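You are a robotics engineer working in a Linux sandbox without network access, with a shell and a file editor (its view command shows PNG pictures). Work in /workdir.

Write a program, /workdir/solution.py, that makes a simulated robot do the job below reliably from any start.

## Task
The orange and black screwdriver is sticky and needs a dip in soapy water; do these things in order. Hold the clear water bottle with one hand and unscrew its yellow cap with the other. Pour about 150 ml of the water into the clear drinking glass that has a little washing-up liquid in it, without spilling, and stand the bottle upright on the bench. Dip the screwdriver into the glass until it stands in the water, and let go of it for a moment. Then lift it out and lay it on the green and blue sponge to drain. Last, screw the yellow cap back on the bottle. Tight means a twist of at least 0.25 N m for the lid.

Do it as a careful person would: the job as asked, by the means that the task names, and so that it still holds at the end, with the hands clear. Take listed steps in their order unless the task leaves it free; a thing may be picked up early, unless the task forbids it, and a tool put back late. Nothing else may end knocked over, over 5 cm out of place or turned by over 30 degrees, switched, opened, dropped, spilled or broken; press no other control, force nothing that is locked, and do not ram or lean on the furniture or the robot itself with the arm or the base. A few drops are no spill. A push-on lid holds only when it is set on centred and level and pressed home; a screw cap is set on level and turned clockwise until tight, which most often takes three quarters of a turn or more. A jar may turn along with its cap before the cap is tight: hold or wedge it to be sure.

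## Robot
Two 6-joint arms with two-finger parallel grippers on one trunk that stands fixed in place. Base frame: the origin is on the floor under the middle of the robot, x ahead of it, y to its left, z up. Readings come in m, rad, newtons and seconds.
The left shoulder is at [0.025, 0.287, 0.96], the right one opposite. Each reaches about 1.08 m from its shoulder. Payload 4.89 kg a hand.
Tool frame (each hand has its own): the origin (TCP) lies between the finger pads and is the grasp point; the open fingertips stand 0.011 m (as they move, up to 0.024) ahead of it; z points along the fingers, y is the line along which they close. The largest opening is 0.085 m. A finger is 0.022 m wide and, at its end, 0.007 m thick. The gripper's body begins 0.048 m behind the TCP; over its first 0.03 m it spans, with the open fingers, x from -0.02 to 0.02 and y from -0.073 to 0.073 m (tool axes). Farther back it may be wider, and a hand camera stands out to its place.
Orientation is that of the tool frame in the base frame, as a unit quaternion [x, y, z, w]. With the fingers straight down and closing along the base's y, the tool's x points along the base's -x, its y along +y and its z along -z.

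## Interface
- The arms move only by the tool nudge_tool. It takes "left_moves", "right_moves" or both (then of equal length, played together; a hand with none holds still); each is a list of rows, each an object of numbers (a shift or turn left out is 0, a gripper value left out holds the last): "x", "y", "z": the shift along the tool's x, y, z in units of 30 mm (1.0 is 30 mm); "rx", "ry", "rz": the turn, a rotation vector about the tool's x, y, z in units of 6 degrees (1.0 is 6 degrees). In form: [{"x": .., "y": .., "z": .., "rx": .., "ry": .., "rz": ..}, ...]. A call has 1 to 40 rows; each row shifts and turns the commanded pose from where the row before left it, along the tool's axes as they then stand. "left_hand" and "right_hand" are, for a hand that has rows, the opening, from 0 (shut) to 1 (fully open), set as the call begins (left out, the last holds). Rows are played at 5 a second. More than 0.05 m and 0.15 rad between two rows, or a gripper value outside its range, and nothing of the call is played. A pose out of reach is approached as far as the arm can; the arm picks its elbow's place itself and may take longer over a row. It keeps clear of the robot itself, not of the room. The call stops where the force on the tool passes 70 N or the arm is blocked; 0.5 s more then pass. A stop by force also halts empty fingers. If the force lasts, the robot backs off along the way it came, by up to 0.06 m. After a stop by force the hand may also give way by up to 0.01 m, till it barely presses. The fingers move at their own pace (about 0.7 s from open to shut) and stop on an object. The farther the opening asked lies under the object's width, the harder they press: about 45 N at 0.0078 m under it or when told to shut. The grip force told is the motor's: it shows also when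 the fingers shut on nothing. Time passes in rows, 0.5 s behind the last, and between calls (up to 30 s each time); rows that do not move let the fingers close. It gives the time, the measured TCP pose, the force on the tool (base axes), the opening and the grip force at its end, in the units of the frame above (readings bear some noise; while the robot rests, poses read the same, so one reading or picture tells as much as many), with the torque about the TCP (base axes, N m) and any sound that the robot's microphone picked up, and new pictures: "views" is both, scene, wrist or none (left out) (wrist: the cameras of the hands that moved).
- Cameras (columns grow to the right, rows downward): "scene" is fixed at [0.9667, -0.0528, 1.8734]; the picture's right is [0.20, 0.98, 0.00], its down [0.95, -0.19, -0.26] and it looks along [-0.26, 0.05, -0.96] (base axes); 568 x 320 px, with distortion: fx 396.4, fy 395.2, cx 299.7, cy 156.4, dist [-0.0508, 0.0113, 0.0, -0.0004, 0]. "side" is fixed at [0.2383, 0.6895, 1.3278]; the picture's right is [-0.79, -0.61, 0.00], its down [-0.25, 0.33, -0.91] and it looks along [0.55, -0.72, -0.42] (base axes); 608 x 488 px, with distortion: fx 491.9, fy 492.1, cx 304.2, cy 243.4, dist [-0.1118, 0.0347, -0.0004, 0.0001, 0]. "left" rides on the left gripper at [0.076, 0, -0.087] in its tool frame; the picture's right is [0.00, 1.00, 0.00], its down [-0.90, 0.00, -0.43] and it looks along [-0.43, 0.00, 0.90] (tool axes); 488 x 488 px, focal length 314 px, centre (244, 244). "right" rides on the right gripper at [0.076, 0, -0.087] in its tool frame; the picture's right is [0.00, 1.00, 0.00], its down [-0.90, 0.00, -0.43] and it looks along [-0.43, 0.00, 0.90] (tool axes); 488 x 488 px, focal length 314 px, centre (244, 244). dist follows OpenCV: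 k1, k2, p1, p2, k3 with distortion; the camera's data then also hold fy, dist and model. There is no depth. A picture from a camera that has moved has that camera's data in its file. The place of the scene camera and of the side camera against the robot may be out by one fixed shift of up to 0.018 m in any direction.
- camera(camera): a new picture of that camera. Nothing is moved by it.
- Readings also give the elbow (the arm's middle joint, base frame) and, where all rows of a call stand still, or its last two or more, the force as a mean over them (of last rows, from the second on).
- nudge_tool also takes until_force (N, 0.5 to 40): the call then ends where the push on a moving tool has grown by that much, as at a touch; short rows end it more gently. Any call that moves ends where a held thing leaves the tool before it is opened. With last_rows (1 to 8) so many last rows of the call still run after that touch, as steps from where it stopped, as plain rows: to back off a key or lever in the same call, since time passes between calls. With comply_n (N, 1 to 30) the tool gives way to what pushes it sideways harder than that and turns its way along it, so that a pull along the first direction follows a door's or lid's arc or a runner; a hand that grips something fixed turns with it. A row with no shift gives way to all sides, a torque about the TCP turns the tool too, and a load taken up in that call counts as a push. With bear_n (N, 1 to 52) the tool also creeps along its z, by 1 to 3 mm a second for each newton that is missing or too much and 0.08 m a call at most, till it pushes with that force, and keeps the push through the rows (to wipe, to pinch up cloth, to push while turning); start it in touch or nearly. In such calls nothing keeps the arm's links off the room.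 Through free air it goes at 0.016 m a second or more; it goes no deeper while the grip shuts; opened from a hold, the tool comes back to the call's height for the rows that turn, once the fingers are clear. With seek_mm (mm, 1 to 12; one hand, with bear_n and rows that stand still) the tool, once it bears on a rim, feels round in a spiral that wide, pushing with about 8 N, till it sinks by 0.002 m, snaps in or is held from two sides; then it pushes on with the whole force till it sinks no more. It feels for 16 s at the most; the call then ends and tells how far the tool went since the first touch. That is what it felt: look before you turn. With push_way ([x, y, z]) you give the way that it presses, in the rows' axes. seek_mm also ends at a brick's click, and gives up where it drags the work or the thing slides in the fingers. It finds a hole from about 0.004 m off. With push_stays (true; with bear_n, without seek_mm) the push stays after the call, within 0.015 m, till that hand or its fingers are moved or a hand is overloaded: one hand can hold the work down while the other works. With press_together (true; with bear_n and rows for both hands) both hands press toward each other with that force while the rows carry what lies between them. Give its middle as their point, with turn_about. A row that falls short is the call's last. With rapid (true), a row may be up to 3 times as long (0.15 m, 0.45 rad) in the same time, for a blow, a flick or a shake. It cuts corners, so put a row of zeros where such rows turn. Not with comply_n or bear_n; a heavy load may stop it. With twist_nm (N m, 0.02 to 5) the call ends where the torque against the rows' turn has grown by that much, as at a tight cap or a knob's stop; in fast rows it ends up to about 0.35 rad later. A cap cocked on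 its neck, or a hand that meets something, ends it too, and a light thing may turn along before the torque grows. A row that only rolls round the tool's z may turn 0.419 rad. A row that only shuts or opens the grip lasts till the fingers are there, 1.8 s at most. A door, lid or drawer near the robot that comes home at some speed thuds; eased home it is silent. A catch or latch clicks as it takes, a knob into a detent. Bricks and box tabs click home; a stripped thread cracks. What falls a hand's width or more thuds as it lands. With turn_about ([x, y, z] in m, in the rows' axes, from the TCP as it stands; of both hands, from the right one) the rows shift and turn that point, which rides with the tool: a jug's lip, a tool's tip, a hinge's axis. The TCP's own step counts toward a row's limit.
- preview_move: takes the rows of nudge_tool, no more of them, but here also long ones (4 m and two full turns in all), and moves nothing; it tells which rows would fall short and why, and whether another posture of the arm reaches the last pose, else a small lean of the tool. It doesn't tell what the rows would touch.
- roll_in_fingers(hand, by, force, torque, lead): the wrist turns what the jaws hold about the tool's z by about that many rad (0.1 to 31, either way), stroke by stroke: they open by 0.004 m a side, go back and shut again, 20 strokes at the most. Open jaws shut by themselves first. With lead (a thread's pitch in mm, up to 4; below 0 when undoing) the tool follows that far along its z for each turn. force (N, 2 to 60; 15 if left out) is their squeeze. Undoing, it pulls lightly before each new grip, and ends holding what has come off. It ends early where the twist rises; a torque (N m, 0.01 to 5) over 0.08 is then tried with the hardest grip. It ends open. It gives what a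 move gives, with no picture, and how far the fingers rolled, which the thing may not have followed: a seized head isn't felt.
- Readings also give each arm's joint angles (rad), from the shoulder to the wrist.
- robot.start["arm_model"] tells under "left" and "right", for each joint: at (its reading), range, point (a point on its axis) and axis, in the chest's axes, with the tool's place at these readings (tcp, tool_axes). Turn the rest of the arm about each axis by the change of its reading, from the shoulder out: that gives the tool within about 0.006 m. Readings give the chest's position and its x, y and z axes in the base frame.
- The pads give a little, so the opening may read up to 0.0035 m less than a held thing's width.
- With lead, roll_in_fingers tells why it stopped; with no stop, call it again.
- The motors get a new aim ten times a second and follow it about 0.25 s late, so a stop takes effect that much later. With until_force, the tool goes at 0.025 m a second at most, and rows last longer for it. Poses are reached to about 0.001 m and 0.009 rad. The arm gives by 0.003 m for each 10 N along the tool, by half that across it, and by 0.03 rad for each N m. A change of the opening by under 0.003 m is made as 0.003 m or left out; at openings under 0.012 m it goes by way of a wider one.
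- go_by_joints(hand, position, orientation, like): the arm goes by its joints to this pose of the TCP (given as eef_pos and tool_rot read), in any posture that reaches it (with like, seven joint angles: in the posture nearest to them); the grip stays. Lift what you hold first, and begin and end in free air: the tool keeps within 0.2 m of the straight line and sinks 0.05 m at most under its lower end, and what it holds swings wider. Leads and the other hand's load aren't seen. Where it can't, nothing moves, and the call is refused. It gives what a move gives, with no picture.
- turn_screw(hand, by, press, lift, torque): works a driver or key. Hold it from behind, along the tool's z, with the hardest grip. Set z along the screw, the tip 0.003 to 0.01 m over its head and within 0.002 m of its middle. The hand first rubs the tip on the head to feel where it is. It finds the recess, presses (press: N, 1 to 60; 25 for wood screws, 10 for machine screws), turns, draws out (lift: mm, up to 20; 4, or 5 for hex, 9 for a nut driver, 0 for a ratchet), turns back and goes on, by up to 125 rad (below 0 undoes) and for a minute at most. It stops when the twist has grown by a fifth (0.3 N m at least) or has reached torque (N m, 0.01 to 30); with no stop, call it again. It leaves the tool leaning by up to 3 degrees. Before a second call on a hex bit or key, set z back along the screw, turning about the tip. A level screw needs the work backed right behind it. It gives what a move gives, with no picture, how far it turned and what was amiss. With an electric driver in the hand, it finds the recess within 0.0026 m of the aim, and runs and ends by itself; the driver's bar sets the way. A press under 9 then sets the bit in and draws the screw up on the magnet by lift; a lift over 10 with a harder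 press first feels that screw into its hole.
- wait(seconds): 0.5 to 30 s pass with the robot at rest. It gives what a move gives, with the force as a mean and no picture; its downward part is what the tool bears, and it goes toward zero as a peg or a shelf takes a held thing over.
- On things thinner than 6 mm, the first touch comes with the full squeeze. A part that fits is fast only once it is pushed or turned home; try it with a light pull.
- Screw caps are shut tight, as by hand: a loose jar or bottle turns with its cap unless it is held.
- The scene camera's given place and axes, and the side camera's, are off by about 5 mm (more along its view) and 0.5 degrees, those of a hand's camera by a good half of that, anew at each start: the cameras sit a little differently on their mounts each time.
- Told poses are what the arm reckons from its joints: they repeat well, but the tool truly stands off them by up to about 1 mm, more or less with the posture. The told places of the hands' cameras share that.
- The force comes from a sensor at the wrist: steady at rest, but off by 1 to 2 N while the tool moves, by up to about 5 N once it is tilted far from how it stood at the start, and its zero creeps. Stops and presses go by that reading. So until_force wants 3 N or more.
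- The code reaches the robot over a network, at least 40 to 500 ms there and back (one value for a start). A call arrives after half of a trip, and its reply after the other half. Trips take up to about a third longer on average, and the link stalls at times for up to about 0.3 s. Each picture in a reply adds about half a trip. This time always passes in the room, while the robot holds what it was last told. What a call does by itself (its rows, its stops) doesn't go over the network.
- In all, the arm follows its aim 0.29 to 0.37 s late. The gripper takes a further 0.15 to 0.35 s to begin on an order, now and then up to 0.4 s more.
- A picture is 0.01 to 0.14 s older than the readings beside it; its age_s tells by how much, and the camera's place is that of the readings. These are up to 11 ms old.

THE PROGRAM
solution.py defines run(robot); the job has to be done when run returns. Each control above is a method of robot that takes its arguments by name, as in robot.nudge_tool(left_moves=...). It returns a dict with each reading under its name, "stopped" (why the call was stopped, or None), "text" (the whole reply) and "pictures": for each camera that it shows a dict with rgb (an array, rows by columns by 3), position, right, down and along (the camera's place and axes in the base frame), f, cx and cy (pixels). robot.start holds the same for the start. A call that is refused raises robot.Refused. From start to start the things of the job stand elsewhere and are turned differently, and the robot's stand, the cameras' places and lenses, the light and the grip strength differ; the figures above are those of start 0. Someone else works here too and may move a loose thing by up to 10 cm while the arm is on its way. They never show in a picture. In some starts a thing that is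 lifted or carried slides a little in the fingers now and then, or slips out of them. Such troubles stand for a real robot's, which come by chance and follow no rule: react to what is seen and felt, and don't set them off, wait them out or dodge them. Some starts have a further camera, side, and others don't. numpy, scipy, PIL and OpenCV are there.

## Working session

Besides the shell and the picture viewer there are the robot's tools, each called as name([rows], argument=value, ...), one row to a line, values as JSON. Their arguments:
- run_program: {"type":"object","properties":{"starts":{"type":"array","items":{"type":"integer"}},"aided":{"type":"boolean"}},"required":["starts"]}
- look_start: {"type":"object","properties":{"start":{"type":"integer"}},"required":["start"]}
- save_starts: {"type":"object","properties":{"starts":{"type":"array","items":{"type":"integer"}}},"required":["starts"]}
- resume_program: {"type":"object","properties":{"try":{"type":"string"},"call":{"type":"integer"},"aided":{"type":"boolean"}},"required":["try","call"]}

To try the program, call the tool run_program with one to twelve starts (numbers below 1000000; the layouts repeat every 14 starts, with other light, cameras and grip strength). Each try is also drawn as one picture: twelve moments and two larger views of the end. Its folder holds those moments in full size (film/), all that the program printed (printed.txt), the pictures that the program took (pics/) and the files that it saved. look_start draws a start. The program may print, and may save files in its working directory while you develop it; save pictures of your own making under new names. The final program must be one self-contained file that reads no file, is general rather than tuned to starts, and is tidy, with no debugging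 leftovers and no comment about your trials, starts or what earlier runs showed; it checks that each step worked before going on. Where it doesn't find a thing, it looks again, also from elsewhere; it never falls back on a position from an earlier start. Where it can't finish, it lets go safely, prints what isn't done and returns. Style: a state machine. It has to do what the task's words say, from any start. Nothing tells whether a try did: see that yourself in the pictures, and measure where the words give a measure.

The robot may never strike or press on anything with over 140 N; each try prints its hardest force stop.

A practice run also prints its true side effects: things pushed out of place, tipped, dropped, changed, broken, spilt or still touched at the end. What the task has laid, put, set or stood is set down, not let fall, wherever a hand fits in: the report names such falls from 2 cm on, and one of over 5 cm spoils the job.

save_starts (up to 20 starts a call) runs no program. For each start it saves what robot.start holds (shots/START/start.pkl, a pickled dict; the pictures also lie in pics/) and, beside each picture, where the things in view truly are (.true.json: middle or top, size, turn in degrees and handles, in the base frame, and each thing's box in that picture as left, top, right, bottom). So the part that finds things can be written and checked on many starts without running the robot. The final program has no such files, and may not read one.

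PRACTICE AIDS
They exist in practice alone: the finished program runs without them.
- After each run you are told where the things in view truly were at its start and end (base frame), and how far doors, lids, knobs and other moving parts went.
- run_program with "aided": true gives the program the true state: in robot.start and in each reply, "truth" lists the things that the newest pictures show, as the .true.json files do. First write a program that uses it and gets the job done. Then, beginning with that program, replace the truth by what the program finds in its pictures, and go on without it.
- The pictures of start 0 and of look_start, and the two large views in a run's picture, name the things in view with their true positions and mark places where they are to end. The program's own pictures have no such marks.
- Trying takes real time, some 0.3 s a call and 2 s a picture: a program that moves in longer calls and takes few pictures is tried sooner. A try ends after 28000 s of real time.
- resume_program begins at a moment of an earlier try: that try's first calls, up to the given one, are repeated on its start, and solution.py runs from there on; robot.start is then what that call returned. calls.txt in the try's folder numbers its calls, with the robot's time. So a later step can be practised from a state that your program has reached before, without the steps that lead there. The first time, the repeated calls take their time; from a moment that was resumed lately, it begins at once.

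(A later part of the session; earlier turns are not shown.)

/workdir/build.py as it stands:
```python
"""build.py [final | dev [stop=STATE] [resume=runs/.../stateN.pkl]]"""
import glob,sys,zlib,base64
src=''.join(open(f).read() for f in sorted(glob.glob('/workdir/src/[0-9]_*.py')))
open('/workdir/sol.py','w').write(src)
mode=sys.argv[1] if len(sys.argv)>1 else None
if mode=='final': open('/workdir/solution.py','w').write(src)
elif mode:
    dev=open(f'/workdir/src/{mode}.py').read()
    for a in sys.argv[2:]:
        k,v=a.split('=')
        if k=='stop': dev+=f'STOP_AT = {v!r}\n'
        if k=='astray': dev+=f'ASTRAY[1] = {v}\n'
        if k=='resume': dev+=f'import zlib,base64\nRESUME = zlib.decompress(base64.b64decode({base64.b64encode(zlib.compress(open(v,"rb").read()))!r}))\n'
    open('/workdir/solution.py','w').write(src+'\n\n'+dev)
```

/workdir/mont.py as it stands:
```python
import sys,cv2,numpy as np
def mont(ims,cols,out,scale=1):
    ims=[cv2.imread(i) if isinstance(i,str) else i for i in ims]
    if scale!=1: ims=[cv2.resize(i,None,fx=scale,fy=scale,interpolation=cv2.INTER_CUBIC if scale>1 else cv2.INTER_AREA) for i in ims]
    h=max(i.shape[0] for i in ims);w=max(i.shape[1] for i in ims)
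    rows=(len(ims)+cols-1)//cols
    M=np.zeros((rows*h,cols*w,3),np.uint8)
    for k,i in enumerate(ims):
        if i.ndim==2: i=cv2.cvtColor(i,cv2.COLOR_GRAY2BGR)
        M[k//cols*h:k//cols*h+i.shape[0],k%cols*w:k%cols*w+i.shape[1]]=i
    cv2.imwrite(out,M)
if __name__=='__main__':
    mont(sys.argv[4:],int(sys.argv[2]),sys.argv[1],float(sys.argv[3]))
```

View /workdir/runs/044_start500509/film.png

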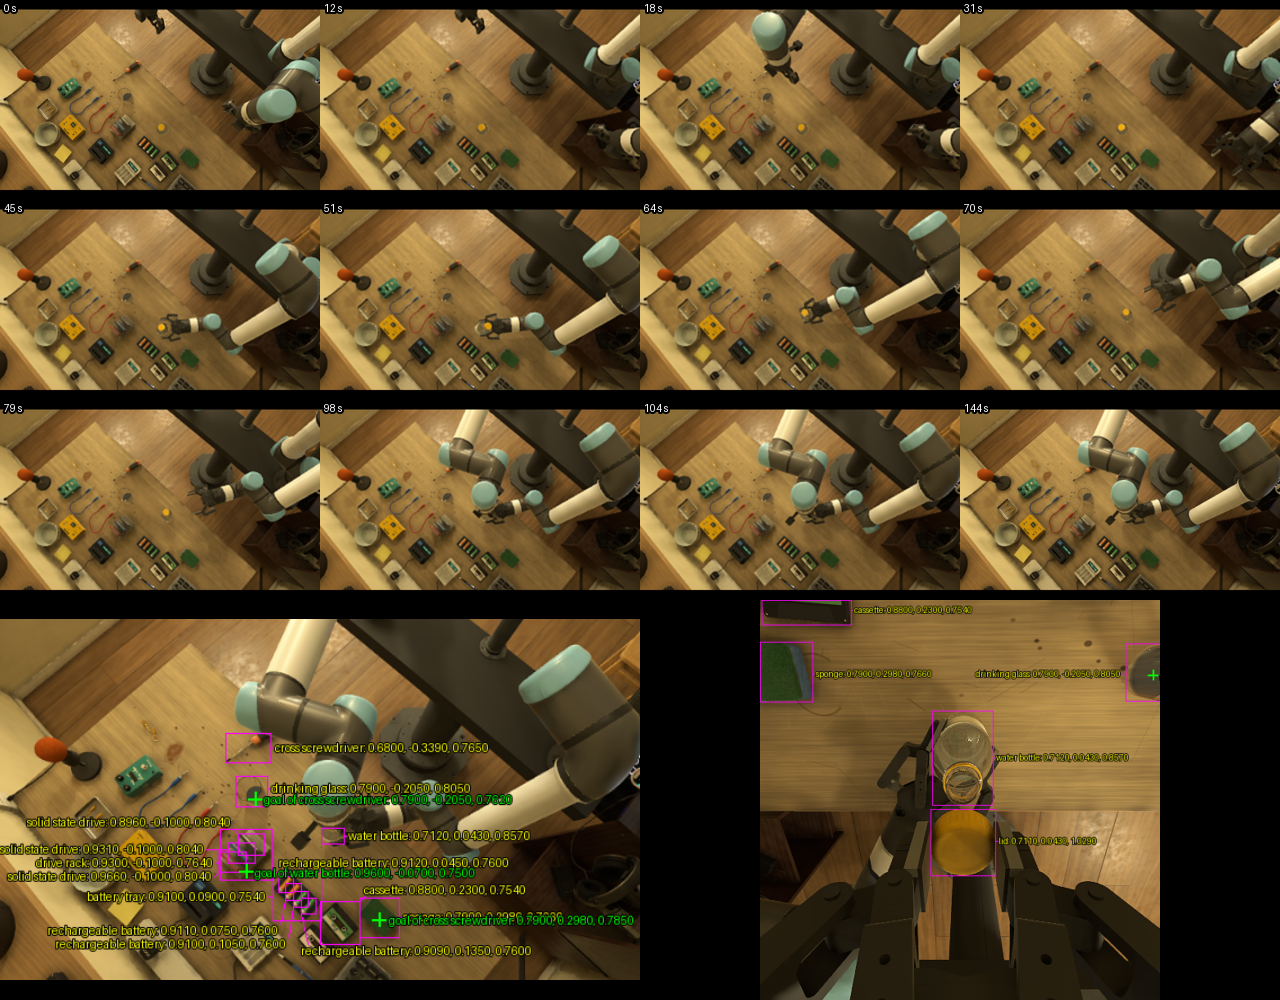

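```bash
cd /workdir && python3 build.py final && python3 -m py_compile solution.py && awk 'length>120' solution.py | wc -l && grep -nE "pickle|open\(|truth|TODO|start [0-9]|trial|debug" solution.py; cp -r src src_bak_1835 && cp solution.py final_1835.keep; wc solution.py; python3 -m pyflakes solution.py 2>&1 | head
```

```text
0
 2001 11098 98472 solution.py
python3.13: No module named pyflakes
```

run_program(starts=[3001,8416,25033,61748,104729,187654,314159,420691,555557,698713,812345,987654], aided=false)

```text
start 3001: the program ran to its end; ended at 535 s after 226 calls; force stops 0; side effects: none; picture: runs/045_start3001/film.png
truly, at the start (base frame, m): water bottle middle [0.824, 0.109, 0.856], turned 145.0 degrees; drinking glass middle [0.881, -0.206, 0.805], turned 40.0 degrees; repair bench top top [1.01, -0.07, 0.75], turned 0.0 degrees; cross screwdriver middle [0.782, -0.572, 0.765], turned 157.0 degrees; sponge middle [0.772, 0.256, 0.766]; lid middle [0.824, 0.109, 0.96], turned 145.0 degrees
truly, at the end (base frame, m): water bottle middle [0.687, -0.121, 0.856], turned 129.0 degrees; drinking glass middle [0.881, -0.206, 0.805], turned 40.0 degrees; repair bench top top [1.01, -0.07, 0.75], turned 0.0 degrees; cross screwdriver middle [0.779, 0.228, 0.794], turned -73.0 degrees; sponge middle [0.769, 0.257, 0.766]; lid middle [0.687, -0.121, 0.96], turned -35.0 degrees
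truly, parts that move: tape stop key slides from 0 (shut) to 4 (open) mm: -0 at the start, -0 to -0 on the way, -0 at the end; tape rewind key slides from 0 (shut) to 4 (open) mm: -0 at the start, -0 to -0 on the way, -0 at the end; tape volume knob turns from 0 (shut) to 270 (open) degrees: 0 at the start, 0 to 0 on the way, 0 at the end; pedal footswitch slides from 0 (shut) to 3 (open) mm: -0 at the start, -0 to -0 on the way, -0 at the end; pedal power switch slides from 0 (shut) to 12 (open) mm: 0 at the start, 0 to 0 on the way, 0 at the end; echo mix knob turns from 0 (shut) to 270 (open) degrees: 0 at the start, 0 to 0 on the way, 0 at the end; echo time knob turns from 0 (shut) to 270 (open) degrees: 0 at the start, 0 to 0 on the way, 0 at the end; dock copy key slides from 0 (shut) to 3 (open) mm: -0 at the start, -0 to -0 on the way, -0 at the end
SURVEY
HOLD_BOTTLE
STEADY_BOTTLE
UNSCREW
PUT_CAP_DOWN
POUR
STAND_BOTTLE
TAKE_DRIVER
DIP
TAKE_DRIVER
DRAIN
HOLD_BOTTLE
STEADY_BOTTLE
TAKE_CAP
SCREW_ON
CLEAR_HANDS
Done, with about 146 ml poured.

start 8416: the program ran to its end; ended at 572 s after 260 calls; force stops 0; side effects: none; picture: runs/045_start8416/film.png
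truly, at the start (base frame, m): water bottle middle [0.765, 0.049, 0.856], turned -13.0 degrees; drinking glass middle [0.661, -0.035, 0.805], turned 100.0 degrees; repair bench top top [0.96, -0.02, 0.75], turned 0.0 degrees; cross screwdriver middle [0.779, -0.346, 0.765], turned -5.0 degrees; sponge middle [0.675, 0.251, 0.766]; lid middle [0.765, 0.049, 0.96], turned -13.0 degrees
truly, at the end (base frame, m): water bottle middle [0.64, 0.079, 0.856], turned -8.0 degrees; drinking glass middle [0.661, -0.035, 0.805], turned 100.0 degrees; repair bench top top [0.96, -0.02, 0.75], turned 0.0 degrees; cross screwdriver middle [0.651, 0.234, 0.796], turned -149.0 degrees; sponge middle [0.675, 0.251, 0.766]; lid middle [0.64, 0.079, 0.96], turned 141.0 degrees
truly, parts that move: tape stop key slides from 0 (shut) to 4 (open) mm: -0 at the start, -0 to -0 on the way, -0 at the end; pedal footswitch slides from 0 (shut) to 3 (open) mm: -0 at the start, -0 to -0 on the way, -0 at the end; echo time knob turns from 0 (shut) to 270 (open) degrees: 0 at the start, 0 to 0 on the way, 0 at the end; tape volume knob turns from 0 (shut) to 270 (open) degrees: 0 at the start, 0 to 0 on the way, 0 at the end; tape rewind key slides from 0 (shut) to 4 (open) mm: -0 at the start, -0 to -0 on the way, -0 at the end; tape play key slides from 0 (shut) to 4 (open) mm: -0 at the start, -0 to -0 on the way, -0 at the end; tape record key slides from 0 (shut) to 4 (open) mm: -0 at the start, -0 to -0 on the way, -0 at the end; pedal power switch slides from 0 (shut) to 12 (open) mm: 0 at the start, 0 to 0 on the way, 0 at the end
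SURVEY
HOLD_BOTTLE
STEADY_BOTTLE
UNSCREW
PUT_CAP_DOWN
POUR
STAND_BOTTLE
TAKE_DRIVER
  setback: the driver slipped out of the fingers
SEARCH
TAKE_DRIVER
DIP
TAKE_DRIVER
DRAIN
HOLD_BOTTLE
STEADY_BOTTLE
TAKE_CAP
SCREW_ON
CLEAR_HANDS
Done, with about 152 ml poured.

start 25033: the program ran to its end; ended at 607 s after 281 calls; force stops 0; side effects: none; picture: runs/045_start25033/film.png
truly, at the start (base frame, m): water bottle middle [0.719, 0.374, 0.856], turned -88.0 degrees; drinking glass middle [0.722, 0.049, 0.805], turned 94.0 degrees; repair bench top top [0.96, 0.03, 0.75], turned 0.0 degrees; cross screwdriver middle [0.733, -0.352, 0.765], turned -94.0 degrees; sponge middle [0.614, 0.402, 0.766]; lid middle [0.719, 0.374, 0.96], turned -88.0 degrees
truly, at the end (base frame, m): water bottle middle [0.642, -0.042, 0.856], turned -130.0 degrees; drinking glass middle [0.722, 0.049, 0.805], turned 94.0 degrees; repair bench top top [0.96, 0.03, 0.75], turned 0.0 degrees; cross screwdriver middle [0.613, 0.44, 0.795], turned 75.0 degrees; sponge middle [0.614, 0.402, 0.766]
truly, parts that move: tape stop key slides from 0 (shut) to 4 (open) mm: -0 at the start, -0 to -0 on the way, -0 at the end; tape rewind key slides from 0 (shut) to 4 (open) mm: -0 at the start, -0 to -0 on the way, -0 at the end; tape volume knob turns from 0 (shut) to 270 (open) degrees: 0 at the start, 0 to 0 on the way, 0 at the end; tape play key slides from 0 (shut) to 4 (open) mm: -0 at the start, -0 to -0 on the way, -0 at the end; tape record key slides from 0 (shut) to 4 (open) mm: -0 at the start, -0 to -0 on the way, -0 at the end; dock copy key slides from 0 (shut) to 3 (open) mm: -0 at the start, -0 to -0 on the way, -0 at the end; pedal footswitch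 slides from 0 (shut) to 3 (open) mm: -0 at the start, -0 to -0 on the way, -0 at the end; echo time knob turns from 0 (shut) to 270 (open) degrees: 0 at the start, 0 to 0 on the way, 0 at the end
SURVEY
HOLD_BOTTLE
STEADY_BOTTLE
UNSCREW
PUT_CAP_DOWN
POUR
STAND_BOTTLE
TAKE_DRIVER
DIP
TAKE_DRIVER
DRAIN
HOLD_BOTTLE
STEADY_BOTTLE
TAKE_CAP
SCREW_ON
  setback: the cap has slid in the fingers
TAKE_CAP
SCREW_ON
  setback: the cap slipped out of the fingers
SEARCH
TAKE_CAP
SCREW_ON
CLEAR_HANDS
Done, with about 150 ml poured.

start 61748: the program ran to its end; ended at 550 s after 228 calls; force stops 0; side effects: none; picture: runs/045_start61748/film.png
truly, at the start (base frame, m): water bottle middle [0.717, 0.088, 0.856], turned 33.0 degrees; drinking glass middle [0.797, -0.182, 0.805], turned -22.0 degrees; repair bench top top [0.96, -0.02, 0.75], turned 0.0 degrees; cross screwdriver middle [0.753, -0.076, 0.765], turned 168.0 degrees; sponge middle [0.801, 0.425, 0.766]; lid middle [0.717, 0.088, 0.96], turned 33.0 degrees; tape stop key middle [0.909, 0.394, 0.794], slid to -0.0 (shut 0.0, open 0.004); tape rewind key middle [0.907, 0.428, 0.794], slid to -0.0 (shut 0.0, open 0.004); tape play key middle [0.905, 0.462, 0.794], slid to -0.0 (shut 0.0, open 0.004); tape record key middle [0.903, 0.495, 0.794], slid to -0.0 (shut 0.0, open 0.004); cassette middle [0.88, 0.28, 0.754], turned -94.0 degrees; tape volume knob middle [0.942, 0.391, 0.796], turned to 0.0 degrees (shut 0.0, open 270.0)
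truly, at the end (base frame, m): water bottle middle [0.64, -0.32, 0.856], turned 14.0 degrees; drinking glass middle [0.797, -0.182, 0.805], turned -22.0 degrees; repair bench top top [0.96, -0.02, 0.75], turned 0.0 degrees; cross screwdriver middle [0.818, 0.46, 0.788], turned 53.0 degrees; sponge middle [0.801, 0.424, 0.766]; lid middle [0.64, -0.32, 0.96], turned -147.0 degrees
truly, parts that move: tape stop key slides from 0 (shut) to 4 (open) mm: -0 at the start, -0 to -0 on the way, -0 at the end; tape rewind key slides from 0 (shut) to 4 (open) mm: -0 at the start, -0 to -0 on the way, -0 at the end; tape play key slides from 0 (shut) to 4 (open) mm: -0 at the start, -0 to -0 on the way, -0 at the end; tape record key slides from 0 (shut) to 4 (open) mm: -0 at the start, -0 to -0 on the way, -0 at the end; tape volume knob turns from 0 (shut) to 270 (open) degrees: 0 at the start, 0 to 0 on the way, 0 at the end; pedal footswitch slides from 0 (shut) to 3 (open) mm: -0 at the start, -0 to -0 on the way, -0 at the end; pedal power switch slides from 0 (shut) to 12 (open) mm: 0 at the start, 0 to 0 on the way, 0 at the end; tape recorder lid turns from 0 (shut) to 100 (open) degrees: -0 at the start, -0 to -0 on the way, -0 at the end
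SURVEY
HOLD_BOTTLE
STEADY_BOTTLE
UNSCREW
PUT_CAP_DOWN
POUR
STAND_BOTTLE
TAKE_DRIVER
DIP
TAKE_DRIVER
DRAIN
HOLD_BOTTLE
STEADY_BOTTLE
TAKE_CAP
SCREW_ON
CLEAR_HANDS
Done, with about 147 ml poured.

start 104729: the program ran to its end; ended at 682 s after 276 calls; force stops 0; side effects: none; picture: runs/045_start104729/film.png
truly, at the start (base frame, m): water bottle middle [0.779, 0.077, 0.856], turned -174.0 degrees; drinking glass middle [0.79, -0.205, 0.805], turned -164.0 degrees; repair bench top top [0.96, -0.07, 0.75], turned 0.0 degrees; cross screwdriver middle [0.68, -0.339, 0.765], turned -9.0 degrees; sponge middle [0.79, 0.298, 0.766]; lid middle [0.779, 0.077, 0.96], turned -174.0 degrees
truly, at the end (base frame, m): water bottle middle [0.762, -0.043, 0.856], turned -146.0 degrees; drinking glass middle [0.79, -0.205, 0.805], turned -164.0 degrees; repair bench top top [0.96, -0.07, 0.75], turned 0.0 degrees; cross screwdriver middle [0.8, 0.267, 0.794], turned -87.0 degrees; sponge middle [0.79, 0.298, 0.766]
truly, parts that move: tape rewind key slides from 0 (shut) to 4 (open) mm: -0 at the start, -0 to -0 on the way, -0 at the end; tape play key slides from 0 (shut) to 4 (open) mm: -0 at the start, -0 to -0 on the way, -0 at the end; tape stop key slides from 0 (shut) to 4 (open) mm: -0 at the start, -0 to -0 on the way, -0 at the end; tape volume knob turns from 0 (shut) to 270 (open) degrees: 0 at the start, 0 to 0 on the way, 0 at the end; pedal power switch slides from 0 (shut) to 12 (open) mm: 0 at the start, 0 to 0 on the way, 0 at the end; pedal footswitch slides from 0 (shut) to 3 (open) mm: -0 at the start, -0 to -0 on the way, -0 at the end; tape record key slides from 0 (shut) to 4 (open) mm: -0 at the start,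 -0 to -0 on the way, -0 at the end; tape recorder lid turns from 0 (shut) to 100 (open) degrees: -0 at the start, -0 to -0 on the way, -0 at the end
SURVEY
HOLD_BOTTLE
STEADY_BOTTLE
UNSCREW
PUT_CAP_DOWN
POUR
  setback: the bottle has slipped in the fingers
STAND_BOTTLE
HOLD_BOTTLE
POUR
STAND_BOTTLE
TAKE_DRIVER
DIP
TAKE_DRIVER
DRAIN
HOLD_BOTTLE
STEADY_BOTTLE
TAKE_CAP
SCREW_ON
CLEAR_HANDS
Done, with about 147 ml poured.

start 187654: the program ran to its end; ended at 625 s after 240 calls; force stops 0; side effects: none; picture: runs/045_start187654/film.png
truly, at the start (base frame, m): water bottle middle [0.68, 0.235, 0.856], turned 38.0 degrees; drinking glass middle [0.783, 0.078, 0.805], turned -62.0 degrees; repair bench top top [1.01, -0.02, 0.75], turned 0.0 degrees; cross screwdriver middle [0.722, -0.472, 0.765], turned -56.0 degrees; sponge middle [0.732, 0.393, 0.766]; lid middle [0.68, 0.235, 0.96], turned 38.0 degrees
truly, at the end (base frame, m): water bottle middle [0.727, -0.119, 0.856], turned 13.0 degrees; drinking glass middle [0.783, 0.078, 0.805], turned -62.0 degrees; repair bench top top [1.01, -0.02, 0.75], turned 0.0 degrees; cross screwdriver middle [0.754, 0.419, 0.795], turned 60.0 degrees; sponge middle [0.732, 0.393, 0.766]; lid middle [0.727, -0.119, 0.96], turned -143.0 degrees
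truly, parts that move: tape stop key slides from 0 (shut) to 4 (open) mm: -0 at the start, -0 to -0 on the way, -0 at the end; tape rewind key slides from 0 (shut) to 4 (open) mm: -0 at the start, -0 to -0 on the way, -0 at the end; tape play key slides from 0 (shut) to 4 (open) mm: -0 at the start, -0 to -0 on the way, -0 at the end; tape volume knob turns from 0 (shut) to 270 (open) degrees: 0 at the start, 0 to 0 on the way, 0 at the end; echo mix knob turns from 0 (shut) to 270 (open) degrees: 0 at the start, 0 to 0 on the way, 0 at the end; echo time knob turns from 0 (shut) to 270 (open) degrees: 0 at the start, 0 to 0 on the way, 0 at the end; tape record key slides from 0 (shut) to 4 (open) mm: -0 at the start, -0 to -0 on the way, -0 at the end; tape recorder lid turns from 0 (shut) to 100 (open) degrees: -0 at the start, -0 to -0 on the way, -0 at the end
SURVEY
HOLD_BOTTLE
STEADY_BOTTLE
UNSCREW
PUT_CAP_DOWN
POUR
STAND_BOTTLE
TAKE_DRIVER
DIP
TAKE_DRIVER
DRAIN
HOLD_BOTTLE
STEADY_BOTTLE
TAKE_CAP
SCREW_ON
CLEAR_HANDS
Done, with about 150 ml poured.

start 314159: the program ran to its end; ended at 495 s after 215 calls; force stops 0; side effects: none; picture: runs/045_start314159/film.png
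truly, at the start (base frame, m): water bottle middle [0.622, 0.032, 0.856], turned -122.0 degrees; drinking glass middle [0.691, -0.252, 0.805], turned 20.0 degrees; repair bench top top [0.96, -0.07, 0.75], turned 0.0 degrees; cross screwdriver middle [0.722, -0.431, 0.765], turned 106.0 degrees; sponge middle [0.636, 0.387, 0.766]; lid middle [0.622, 0.032, 0.96], turned -122.0 degrees
truly, at the end (base frame, m): water bottle middle [0.639, -0.12, 0.856], turned -111.0 degrees; drinking glass middle [0.691, -0.252, 0.805], turned 20.0 degrees; repair bench top top [0.96, -0.07, 0.75], turned 0.0 degrees; cross screwdriver middle [0.633, 0.424, 0.796], turned 83.0 degrees; sponge middle [0.637, 0.387, 0.766]; lid middle [0.639, -0.12, 0.96], turned 13.0 degrees
truly, parts that move: tape rewind key slides from 0 (shut) to 4 (open) mm: -0 at the start, -0 to -0 on the way, -0 at the end; tape play key slides from 0 (shut) to 4 (open) mm: -0 at the start, -0 to -0 on the way, -0 at the end; tape stop key slides from 0 (shut) to 4 (open) mm: -0 at the start, -0 to -0 on the way, -0 at the end; pedal power switch slides from 0 (shut) to 12 (open) mm: 0 at the start, 0 to 0 on the way, 0 at the end; echo time knob turns from 0 (shut) to 270 (open) degrees: 0 at the start, 0 to 0 on the way, 0 at the end; echo mix knob turns from 0 (shut) to 270 (open) degrees: 0 at the start, 0 to 0 on the way, 0 at the end; pedal footswitch slides from 0 (shut) to 3 (open) mm: -0 at the start, -0 to -0 on the way, -0 at the end; tape record key slides from 0 (shut) to 4 (open) mm: -0 at the start, -0 to -0 on the way, -0 at the end
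SURVEY
HOLD_BOTTLE
STEADY_BOTTLE
UNSCREW
PUT_CAP_DOWN
POUR
STAND_BOTTLE
TAKE_DRIVER
DIP
TAKE_DRIVER
DRAIN
HOLD_BOTTLE
STEADY_BOTTLE
TAKE_CAP
SCREW_ON
CLEAR_HANDS
Done, with about 152 ml poured.

start 420691: the program ran to its end; ended at 581 s after 231 calls; force stops 0; side effects: none; picture: runs/045_start420691/film.png
truly, at the start (base frame, m): water bottle middle [0.824, 0.109, 0.856], turned 145.0 degrees; drinking glass middle [0.881, -0.206, 0.805], turned 40.0 degrees; repair bench top top [1.01, -0.07, 0.75], turned 0.0 degrees; cross screwdriver middle [0.782, -0.572, 0.765], turned 157.0 degrees; sponge middle [0.772, 0.256, 0.766]; lid middle [0.824, 0.109, 0.96], turned 145.0 degrees
truly, at the end (base frame, m): water bottle middle [0.688, -0.121, 0.856], turned 116.0 degrees; drinking glass middle [0.881, -0.206, 0.805], turned 40.0 degrees; repair bench top top [1.01, -0.07, 0.75], turned 0.0 degrees; cross screwdriver middle [0.782, 0.227, 0.794], turned -77.0 degrees; sponge middle [0.772, 0.256, 0.766]; lid middle [0.688, -0.121, 0.96], turned -48.0 degrees
truly, parts that move: tape stop key slides from 0 (shut) to 4 (open) mm: -0 at the start, -0 to -0 on the way, -0 at the end; tape rewind key slides from 0 (shut) to 4 (open) mm: -0 at the start, -0 to -0 on the way, -0 at the end; tape volume knob turns from 0 (shut) to 270 (open) degrees: 0 at the start, 0 to 0 on the way, 0 at the end; pedal footswitch slides from 0 (shut) to 3 (open) mm: -0 at the start, -0 to -0 on the way, -0 at the end; pedal power switch slides from 0 (shut) to 12 (open) mm: 0 at the start, 0 to 0 on the way, 0 at the end; echo mix knob turns from 0 (shut) to 270 (open) degrees: 0 at the start, 0 to 0 on the way, 0 at the end; echo time knob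 turns from 0 (shut) to 270 (open) degrees: 0 at the start, 0 to 0 on the way, 0 at the end; dock copy key slides from 0 (shut) to 3 (open) mm: -0 at the start, -0 to -0 on the way, -0 at the end
SURVEY
HOLD_BOTTLE
STEADY_BOTTLE
UNSCREW
PUT_CAP_DOWN
POUR
STAND_BOTTLE
TAKE_DRIVER
DIP
TAKE_DRIVER
DRAIN
HOLD_BOTTLE
STEADY_BOTTLE
TAKE_CAP
SCREW_ON
CLEAR_HANDS
Done, with about 150 ml poured.

start 555557: the program ran to its end; ended at 542 s after 231 calls; force stops 0; side effects: none; picture: runs/045_start555557/film.png
truly, at the start (base frame, m): water bottle middle [0.779, 0.077, 0.856], turned -174.0 degrees; drinking glass middle [0.79, -0.205, 0.805], turned -164.0 degrees; repair bench top top [0.96, -0.07, 0.75], turned 0.0 degrees; cross screwdriver middle [0.68, -0.339, 0.765], turned -9.0 degrees; sponge middle [0.79, 0.298, 0.766]; lid middle [0.779, 0.077, 0.96], turned -174.0 degrees
truly, at the end (base frame, m): water bottle middle [0.639, -0.161, 0.856], turned -165.0 degrees; drinking glass middle [0.79, -0.205, 0.805], turned -164.0 degrees; repair bench top top [0.96, -0.07, 0.75], turned 0.0 degrees; cross screwdriver middle [0.79, 0.265, 0.794], turned -85.0 degrees; sponge middle [0.79, 0.298, 0.766]; lid middle [0.639, -0.161, 0.96], turned 21.0 degrees
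truly, parts that move: tape rewind key slides from 0 (shut) to 4 (open) mm: -0 at the start, -0 to -0 on the way, -0 at the end; tape play key slides from 0 (shut) to 4 (open) mm: -0 at the start, -0 to -0 on the way, -0 at the end; tape stop key slides from 0 (shut) to 4 (open) mm: -0 at the start, -0 to -0 on the way, -0 at the end; tape volume knob turns from 0 (shut) to 270 (open) degrees: 0 at the start, 0 to 0 on the way, 0 at the end; pedal power switch slides from 0 (shut) to 12 (open) mm: 0 at the start, 0 to 0 on the way, 0 at the end; pedal footswitch slides from 0 (shut) to 3 (open) mm: -0 at the start, -0 to -0 on the way, -0 at the end; dock copy key slides from 0 (shut) to 3 (open) mm: -0 at the start, -0 to -0 on the way, -0 at the end; tape record key slides from 0 (shut) to 4 (open) mm: -0 at the start, -0 to -0 on the way, -0 at the end
SURVEY
HOLD_BOTTLE
STEADY_BOTTLE
UNSCREW
PUT_CAP_DOWN
POUR
STAND_BOTTLE
TAKE_DRIVER
DIP
TAKE_DRIVER
DRAIN
HOLD_BOTTLE
STEADY_BOTTLE
TAKE_CAP
SCREW_ON
CLEAR_HANDS
Done, with about 149 ml poured.

start 698713: the program ran to its end; ended at 581 s after 244 calls; force stops 0; side effects: none; picture: runs/045_start698713/film.png
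truly, at the start (base frame, m): water bottle middle [0.719, 0.374, 0.856], turned -88.0 degrees; drinking glass middle [0.722, 0.049, 0.805], turned 94.0 degrees; repair bench top top [0.96, 0.03, 0.75], turned 0.0 degrees; cross screwdriver middle [0.733, -0.352, 0.765], turned -94.0 degrees; sponge middle [0.614, 0.402, 0.766]; lid middle [0.719, 0.374, 0.96], turned -88.0 degrees
truly, at the end (base frame, m): water bottle middle [0.641, -0.241, 0.856], turned -169.0 degrees; drinking glass middle [0.722, 0.05, 0.805], turned 94.0 degrees; repair bench top top [0.96, 0.03, 0.75], turned 0.0 degrees; cross screwdriver middle [0.615, 0.437, 0.795], turned 78.0 degrees; sponge middle [0.614, 0.402, 0.766]; lid middle [0.641, -0.241, 0.96], turned -80.0 degrees
truly, parts that move: tape stop key slides from 0 (shut) to 4 (open) mm: -0 at the start, -0 to -0 on the way, -0 at the end; tape rewind key slides from 0 (shut) to 4 (open) mm: -0 at the start, -0 to -0 on the way, -0 at the end; tape volume knob turns from 0 (shut) to 270 (open) degrees: 0 at the start, 0 to 0 on the way, 0 at the end; tape play key slides from 0 (shut) to 4 (open) mm: -0 at the start, -0 to -0 on the way, -0 at the end; tape record key slides from 0 (shut) to 4 (open) mm: -0 at the start, -0 to -0 on the way, -0 at the end; dock copy key slides from 0 (shut) to 3 (open) mm: -0 at the start, -0 to -0 on the way, -0 at the end; pedal footswitch slides from 0 (shut) to 3 (open) mm: -0 at the start, -0 to -0 on the way, -0 at the end; echo time knob turns from 0 (shut) to 270 (open) degrees: 0 at the start, 0 to 0 on the way, 0 at the end
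SURVEY
HOLD_BOTTLE
STEADY_BOTTLE
UNSCREW
PUT_CAP_DOWN
POUR
STAND_BOTTLE
TAKE_DRIVER
DIP
TAKE_DRIVER
DRAIN
HOLD_BOTTLE
STEADY_BOTTLE
TAKE_CAP
SCREW_ON
CLEAR_HANDS
Done, with about 147 ml poured.

start 812345: the program ran to its end; ended at 649 s after 263 calls; force stops 0; side effects: none; picture: runs/045_start812345/film.png
truly, at the start (base frame, m): water bottle middle [0.779, 0.077, 0.856], turned -174.0 degrees; drinking glass middle [0.79, -0.205, 0.805], turned -164.0 degrees; repair bench top top [0.96, -0.07, 0.75], turned 0.0 degrees; cross screwdriver middle [0.68, -0.339, 0.765], turned -9.0 degrees; sponge middle [0.79, 0.298, 0.766]; lid middle [0.779, 0.077, 0.96], turned -174.0 degrees
truly, at the end (base frame, m): water bottle middle [0.798, -0.001, 0.856], turned -149.0 degrees; drinking glass middle [0.79, -0.205, 0.805], turned -164.0 degrees; repair bench top top [0.96, -0.07, 0.75], turned 0.0 degrees; cross screwdriver middle [0.793, 0.268, 0.793], turned -82.0 degrees; sponge middle [0.79, 0.298, 0.766]
truly, parts that move: tape rewind key slides from 0 (shut) to 4 (open) mm: -0 at the start, -0 to -0 on the way, -0 at the end; tape play key slides from 0 (shut) to 4 (open) mm: -0 at the start, -0 to -0 on the way, -0 at the end; tape stop key slides from 0 (shut) to 4 (open) mm: -0 at the start, -0 to -0 on the way, -0 at the end; tape volume knob turns from 0 (shut) to 270 (open) degrees: 0 at the start, 0 to 0 on the way, 0 at the end; pedal footswitch slides from 0 (shut) to 3 (open) mm: -0 at the start, -0 to -0 on the way, -0 at the end; tape record key slides from 0 (shut) to 4 (open) mm: -0 at the start, -0 to -0 on the way, -0 at the end; tape recorder lid turns from 0 (shut) to 100 (open) degrees: -0 at the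 start, -0 to -0 on the way, -0 at the end
SURVEY
HOLD_BOTTLE
STEADY_BOTTLE
UNSCREW
PUT_CAP_DOWN
POUR
STAND_BOTTLE
TAKE_DRIVER
DIP
TAKE_DRIVER
DRAIN
HOLD_BOTTLE
STEADY_BOTTLE
TAKE_CAP
SCREW_ON
  setback: the cap slipped out of the fingers
SEARCH
TAKE_CAP
SCREW_ON
CLEAR_HANDS
Done, with about 149 ml poured.

start 987654: the program ran to its end; ended at 654 s after 278 calls; force stops 0; side effects: none; picture: runs/045_start987654/film.png
truly, at the start (base frame, m): water bottle middle [0.631, 0.225, 0.856], turned -68.0 degrees; drinking glass middle [0.69, -0.219, 0.805], turned -48.0 degrees; repair bench top top [0.96, -0.02, 0.75], turned 0.0 degrees; cross screwdriver middle [0.778, -0.372, 0.765], turned -33.0 degrees; sponge middle [0.727, 0.061, 0.766]; lid middle [0.631, 0.225, 0.96], turned -68.0 degrees
truly, at the end (base frame, m): water bottle middle [0.757, -0.111, 0.856], turned -98.0 degrees; drinking glass middle [0.69, -0.219, 0.805], turned -48.0 degrees; repair bench top top [0.96, -0.02, 0.75], turned 0.0 degrees; cross screwdriver middle [0.725, 0.095, 0.796], turned 86.0 degrees; sponge middle [0.728, 0.061, 0.766]
truly, parts that move: tape stop key slides from 0 (shut) to 4 (open) mm: -0 at the start, -0 to -0 on the way, -0 at the end; tape rewind key slides from 0 (shut) to 4 (open) mm: -0 at the start, -0 to -0 on the way, -0 at the end; tape volume knob turns from 0 (shut) to 270 (open) degrees: 0 at the start, 0 to 0 on the way, 0 at the end; tape play key slides from 0 (shut) to 4 (open) mm: -0 at the start, -0 to -0 on the way, -0 at the end; pedal footswitch slides from 0 (shut) to 3 (open) mm: -0 at the start, -0 to -0 on the way, -0 at the end; pedal power switch slides from 0 (shut) to 12 (open) mm: 0 at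 the start, 0 to 0 on the way, 0 at the end; echo time knob turns from 0 (shut) to 270 (open) degrees: 0 at the start, 0 to 0 on the way, 0 at the end; tape record key slides from 0 (shut) to 4 (open) mm: -0 at the start, -0 to -0 on the way, -0 at the end
SURVEY
HOLD_BOTTLE
STEADY_BOTTLE
UNSCREW
PUT_CAP_DOWN
POUR
STAND_BOTTLE
TAKE_DRIVER
  setback: the driver slipped out of the fingers
SEARCH
TAKE_DRIVER
  setback: the driver slipped out of the fingers
SEARCH
TAKE_DRIVER
DIP
TAKE_DRIVER
DRAIN
HOLD_BOTTLE
STEADY_BOTTLE
TAKE_CAP
SCREW_ON
CLEAR_HANDS
Done, with about 147 ml poured.
```

```bash
cd /workdir && cat endm.py && python3 endm.py 045
```

```text
import sys,glob,cv2,numpy as np
from mont import mont
ims=[]
for d in sorted(glob.glob(f'runs/{sys.argv[1]}_start*')):
    f=sorted(glob.glob(d+'/film/*.png'))[-1]
    i=cv2.imread(f); h,w=i.shape[:2]
    c=i[int(h*.08):int(h*.98), int(w*.30):int(w*.80)]
    c=cv2.resize(c,(400,405),interpolation=cv2.INTER_CUBIC)
    cv2.putText(c,d[-3:],(5,20),0,0.7,(255,255,255),2); ims.append(c)
mont(ims,4,f'v/end_{sys.argv[1]}.png')
```

View /workdir/v/end_045.png

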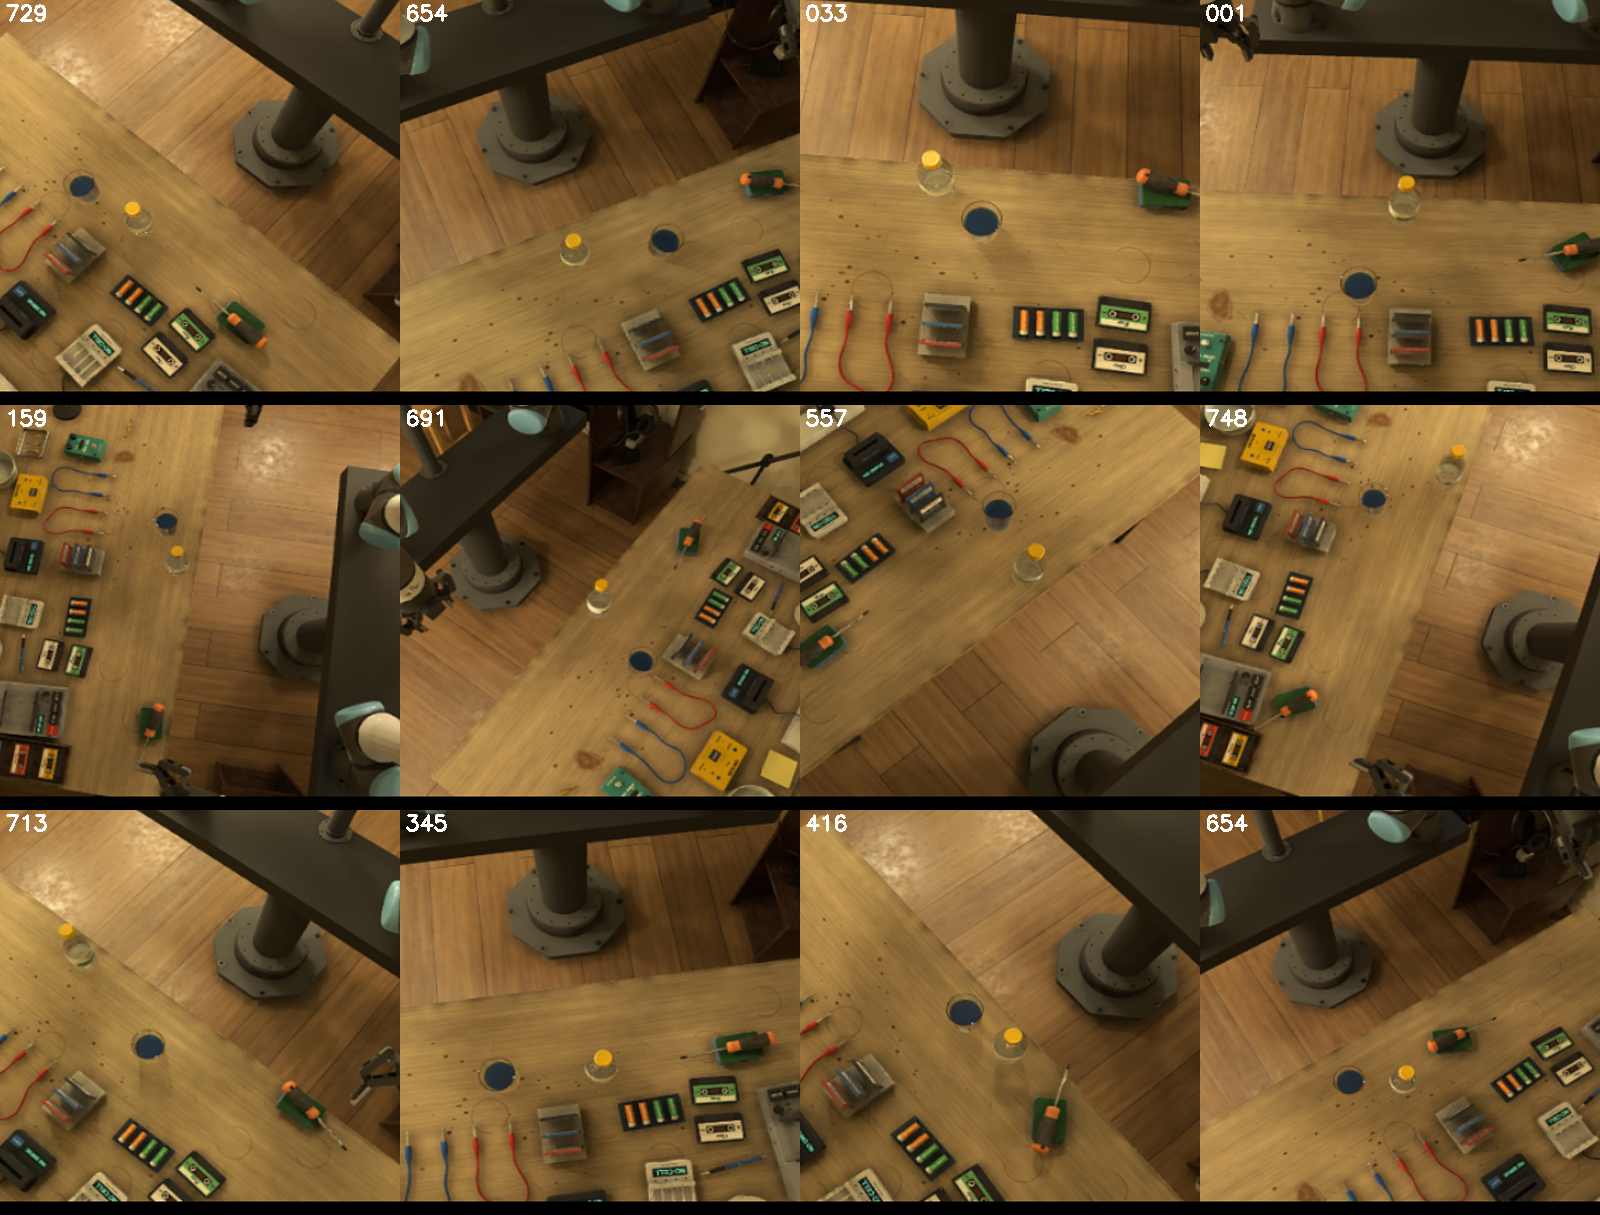

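View /workdir/runs/045_start61748/film.png

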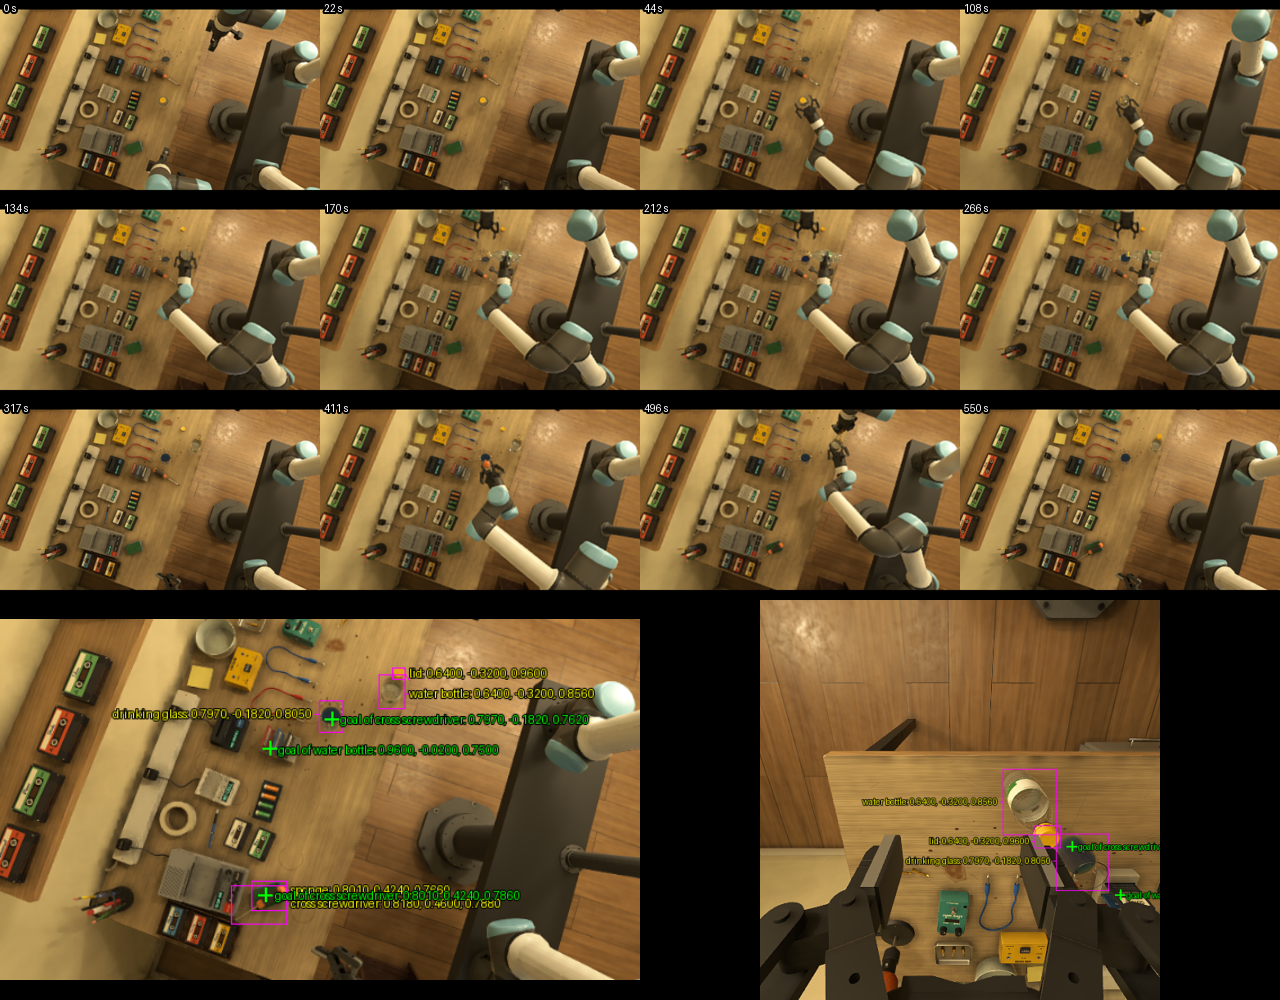

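```bash
cd /workdir && ls runs/045_start61748/pics | grep png | tail -22; grep -n "" runs/045_start61748/calls.txt | sed -n 165,200p | tr '\n' ';'; echo; grep -nE "DRIVER_BALANCE|SPONGE_SIZE|HANDLE_RADIUS|DRIVER =|DRIVER_LENGTH" src/*.py | cut -c1-190; grep -n -A22 "^def driver_onto" src/3_bench.py;  grep -n -A22 "^def driver_grips" src/3_bench.py
```

```text
188_right.png
192_left.png
197_left.png
198_right.png
201_scene.png
204_left.png
206_left.png
213_left.png
214_left.png
222_left.png
224_scene.png
227_left.png
229_left.png
232_scene.png
235_right.png
237_right.png
242_right.png
245_right.png
246_right.png
259_left.png
261_scene.png
262_scene.png
165:165 374.4 s nudge_tool;166:166 377.1 s wait;167:167 377.4 s camera;168:168 377.8 s camera;169:169 383.1 s nudge_tool;170:170 389.1 s nudge_tool;171:171 389.4 s camera;172:172 390.8 s nudge_tool;173:173 395.3 s nudge_tool;174:174 395.6 s camera;175:175 398.9 s nudge_tool;176:176 399.2 s camera;177:177 402.3 s nudge_tool;178:178 404.8 s nudge_tool;179:179 408.5 s nudge_tool;180:180 411.3 s wait;181:181 418.9 s nudge_tool;182:182 419.4 s camera;183:183 419.8 s camera;184:184 422.6 s nudge_tool;185:185 424.1 s nudge_tool;186:186 427.8 s nudge_tool;187:187 429.3 s nudge_tool;188:188 436.0 s wait;189:189 438.7 s nudge_tool;190:190 439.0 s camera;191:191 445.2 s nudge_tool;192:192 445.4 s camera;193:193 447.3 s nudge_tool;194:194 452.7 s nudge_tool;195:195 453.0 s camera;196:196 457.7 s nudge_tool;197:197 458.0 s camera;198:198 463.5 s nudge_tool;199:199 465.8 s nudge_tool;200:200 466.2 s camera;
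src/1_core.py:32:DRIVER = np.vstack([HANDLE, [[.106, .003], [.204, .003]]])
src/1_core.py:36:DRIVER_LENGTH, HANDLE_RADIUS, DRIVER_BALANCE, LYING_SLOPE = 0.204, 0.016, 0.058, 0.045
src/1_core.py:39:SPONGE_SIZE = (0.092, 0.0625, 0.032)
src/2_sight.py:149:    [np.sign(spoke) * (np.array([SPONGE_SIZE[0], SPONGE_SIZE[1], 0]) / 2 - 0.008) * [1, 1, 0] + 0.008 * spoke + z * UP
src/2_sight.py:150:     for spoke in heading(around(16) + 0.2) for z in (SPONGE_SIZE[2] - 0.007, SPONGE_SIZE[2])]))
src/2_sight.py:248:    shaft = np.linspace(0.115, DRIVER_LENGTH - 0.004, 16)[:, None] * UP
src/2_sight.py:383:    return [upright(spot, yaw) for spot in view.blobs("green", SPONGE_SIZE[2], 0.035, near, 3) for yaw in around(8)[:4]]
src/3_bench.py:10:        tops = apply(placed, np.array([[x, 0.0, SPONGE_SIZE[2]] for x in (-0.02, 0.02)]))
src/3_bench.py:229:        depth = FINGERTIP - (HANDLE_RADIUS - 0.003 - FINGER_WIDTH / 2 * abs(math.sin(tilt))) / math.cos(tilt)
src/3_bench.py:230:        cost = 0.8 * tilt ** 2 + 20 * abs(along - DRIVER_BALANCE)
src/3_bench.py:239:    return axis_pose(tips - DRIVER_LENGTH * axes, axes)
src/3_bench.py:250:    resting = lying(places[:, None] + (HANDLE_RADIUS - 0.002) * UP, yaws, DRIVER_BALANCE + 0.014).reshape(-1, 4, 4)
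src/4_job.py:13:    TAKE_DRIVER = "take_driver"
src/4_job.py:52:        balance = apply(np.linalg.inv(self.things["sponge"]) @ driver, DRIVER_BALANCE * UP[None])[0]
src/4_job.py:53:        return all(np.abs(balance[:2]) < np.divide(SPONGE_SIZE[:2], 2) - margin)
src/4_job.py:232:        height = HANDLE_RADIUS - 0.001 + (SPONGE_SIZE[2] if rest == "sponge" else 0.0)
src/4_job.py:684:            return driver_onto(place_of(sponge)[None] + SPONGE_SIZE[2] * UP, yaws), ["sponge"], 0.055
248:def driver_onto(places, yaws):
249-    """Level, with its balance over the place; first aside, from where the hand's camera sees the place."""
250-    resting = lying(places[:, None] + (HANDLE_RADIUS - 0.002) * UP, yaws, DRIVER_BALANCE + 0.014).reshape(-1, 4, 4)
251-    aside = moved(resting, np.array([0.07, -0.07])[:, None, None] * resting[:, :3, 1] + 0.11 * UP)
252-    return course(aside, raised(resting, 0.035), resting).reshape(-1, 3, 4, 4)
253-
254-
255-def bottle_pouring(glass, way, side, tilts):
256-    """The bottle leaning toward way by each of the tilts, its lip as low over the glass as is safe."""
257-    tilts = np.asarray(tilts, float)[:, None]
258-    short = 0.005 + 0.11 * ramp(-tilts, -FIRST_TILT, 0.0)
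259-    along = np.linspace(-SLIDE_ROOM, MOUTH, 60)
260-    back, bulge = along - MOUTH, np.interp(along, *BOTTLE.T) - LIP_RADIUS
261-    ahead, up = back * np.sin(tilts) + bulge * np.cos(tilts), back * np.cos(tilts) - bulge * np.sin(tilts)
262-    over_glass = ramp(ahead - short, -GLASS_RADIUS - 0.025, -GLASS_RADIUS - 0.012)
263-    floor = BOTTLE_LIFT - SLIDE_ROOM + (GLASS_RIM - 0.008) * over_glass
264-    lips = place_of(glass) - short * way + (floor - up).max(axis=1, keepdims=True) * UP
265-    axes, undersides = np.sin(tilts) * way + np.cos(tilts) * UP, np.cos(tilts) * way - np.sin(tilts) * UP
266-    return pose(lips - MOUTH * axes - LIP_RADIUS * undersides, axes, side * np.cross(UP, way))
267-
268-
269-def viewpoints(target, distance, pitches):
270-    """Tool poses from which the hand's camera looks at the target, from all round, either way up."""
224:def driver_grips(anywhere):
225-    """Ways to hold the handle, near its balance or anywhere, with the fingertips clear of what it lies on."""
226-    places = (0.02, 0.036, 0.052, 0.066, 0.09) if anywhere else (0.052, 0.066)
227-    for along, tilt, side in itertools.product(places, np.array([-45, -25, 0, 25, 45]) * DEG, (1, -1)):
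228-        way = np.array([math.cos(tilt), 0.0, math.sin(tilt)])
229-        depth = FINGERTIP - (HANDLE_RADIUS - 0.003 - FINGER_WIDTH / 2 * abs(math.sin(tilt))) / math.cos(tilt)
230-        cost = 0.8 * tilt ** 2 + 20 * abs(along - DRIVER_BALANCE)
231-        yield cost, np.linalg.inv(pose(along * UP - depth * way, way, side * UP))
232-
233-
234-def driver_in_glass(glass, lean):
235-    """Standing on its tip and leaning by that angle, toward each side in turn."""
236-    sides = heading(around(12))
237-    axes = -math.cos(lean) * UP - math.sin(lean) * sides
238-    tips = place_of(glass) + GLASS_FLOOR * UP - 0.057 * lean * sides
239-    return axis_pose(tips - DRIVER_LENGTH * axes, axes)
240-
241-
242-def driver_into(glass):
243-    """Tip first down to the floor, leaning nearly as it will when it rests on the rim."""
244-    standing = spun(driver_in_glass(glass, ENTERING_LEAN)[:, None], around(SPINS)).reshape(-1, 4, 4)
245-    return course(backed(standing, 0.135), backed(standing, 0.06), standing)
246-
```

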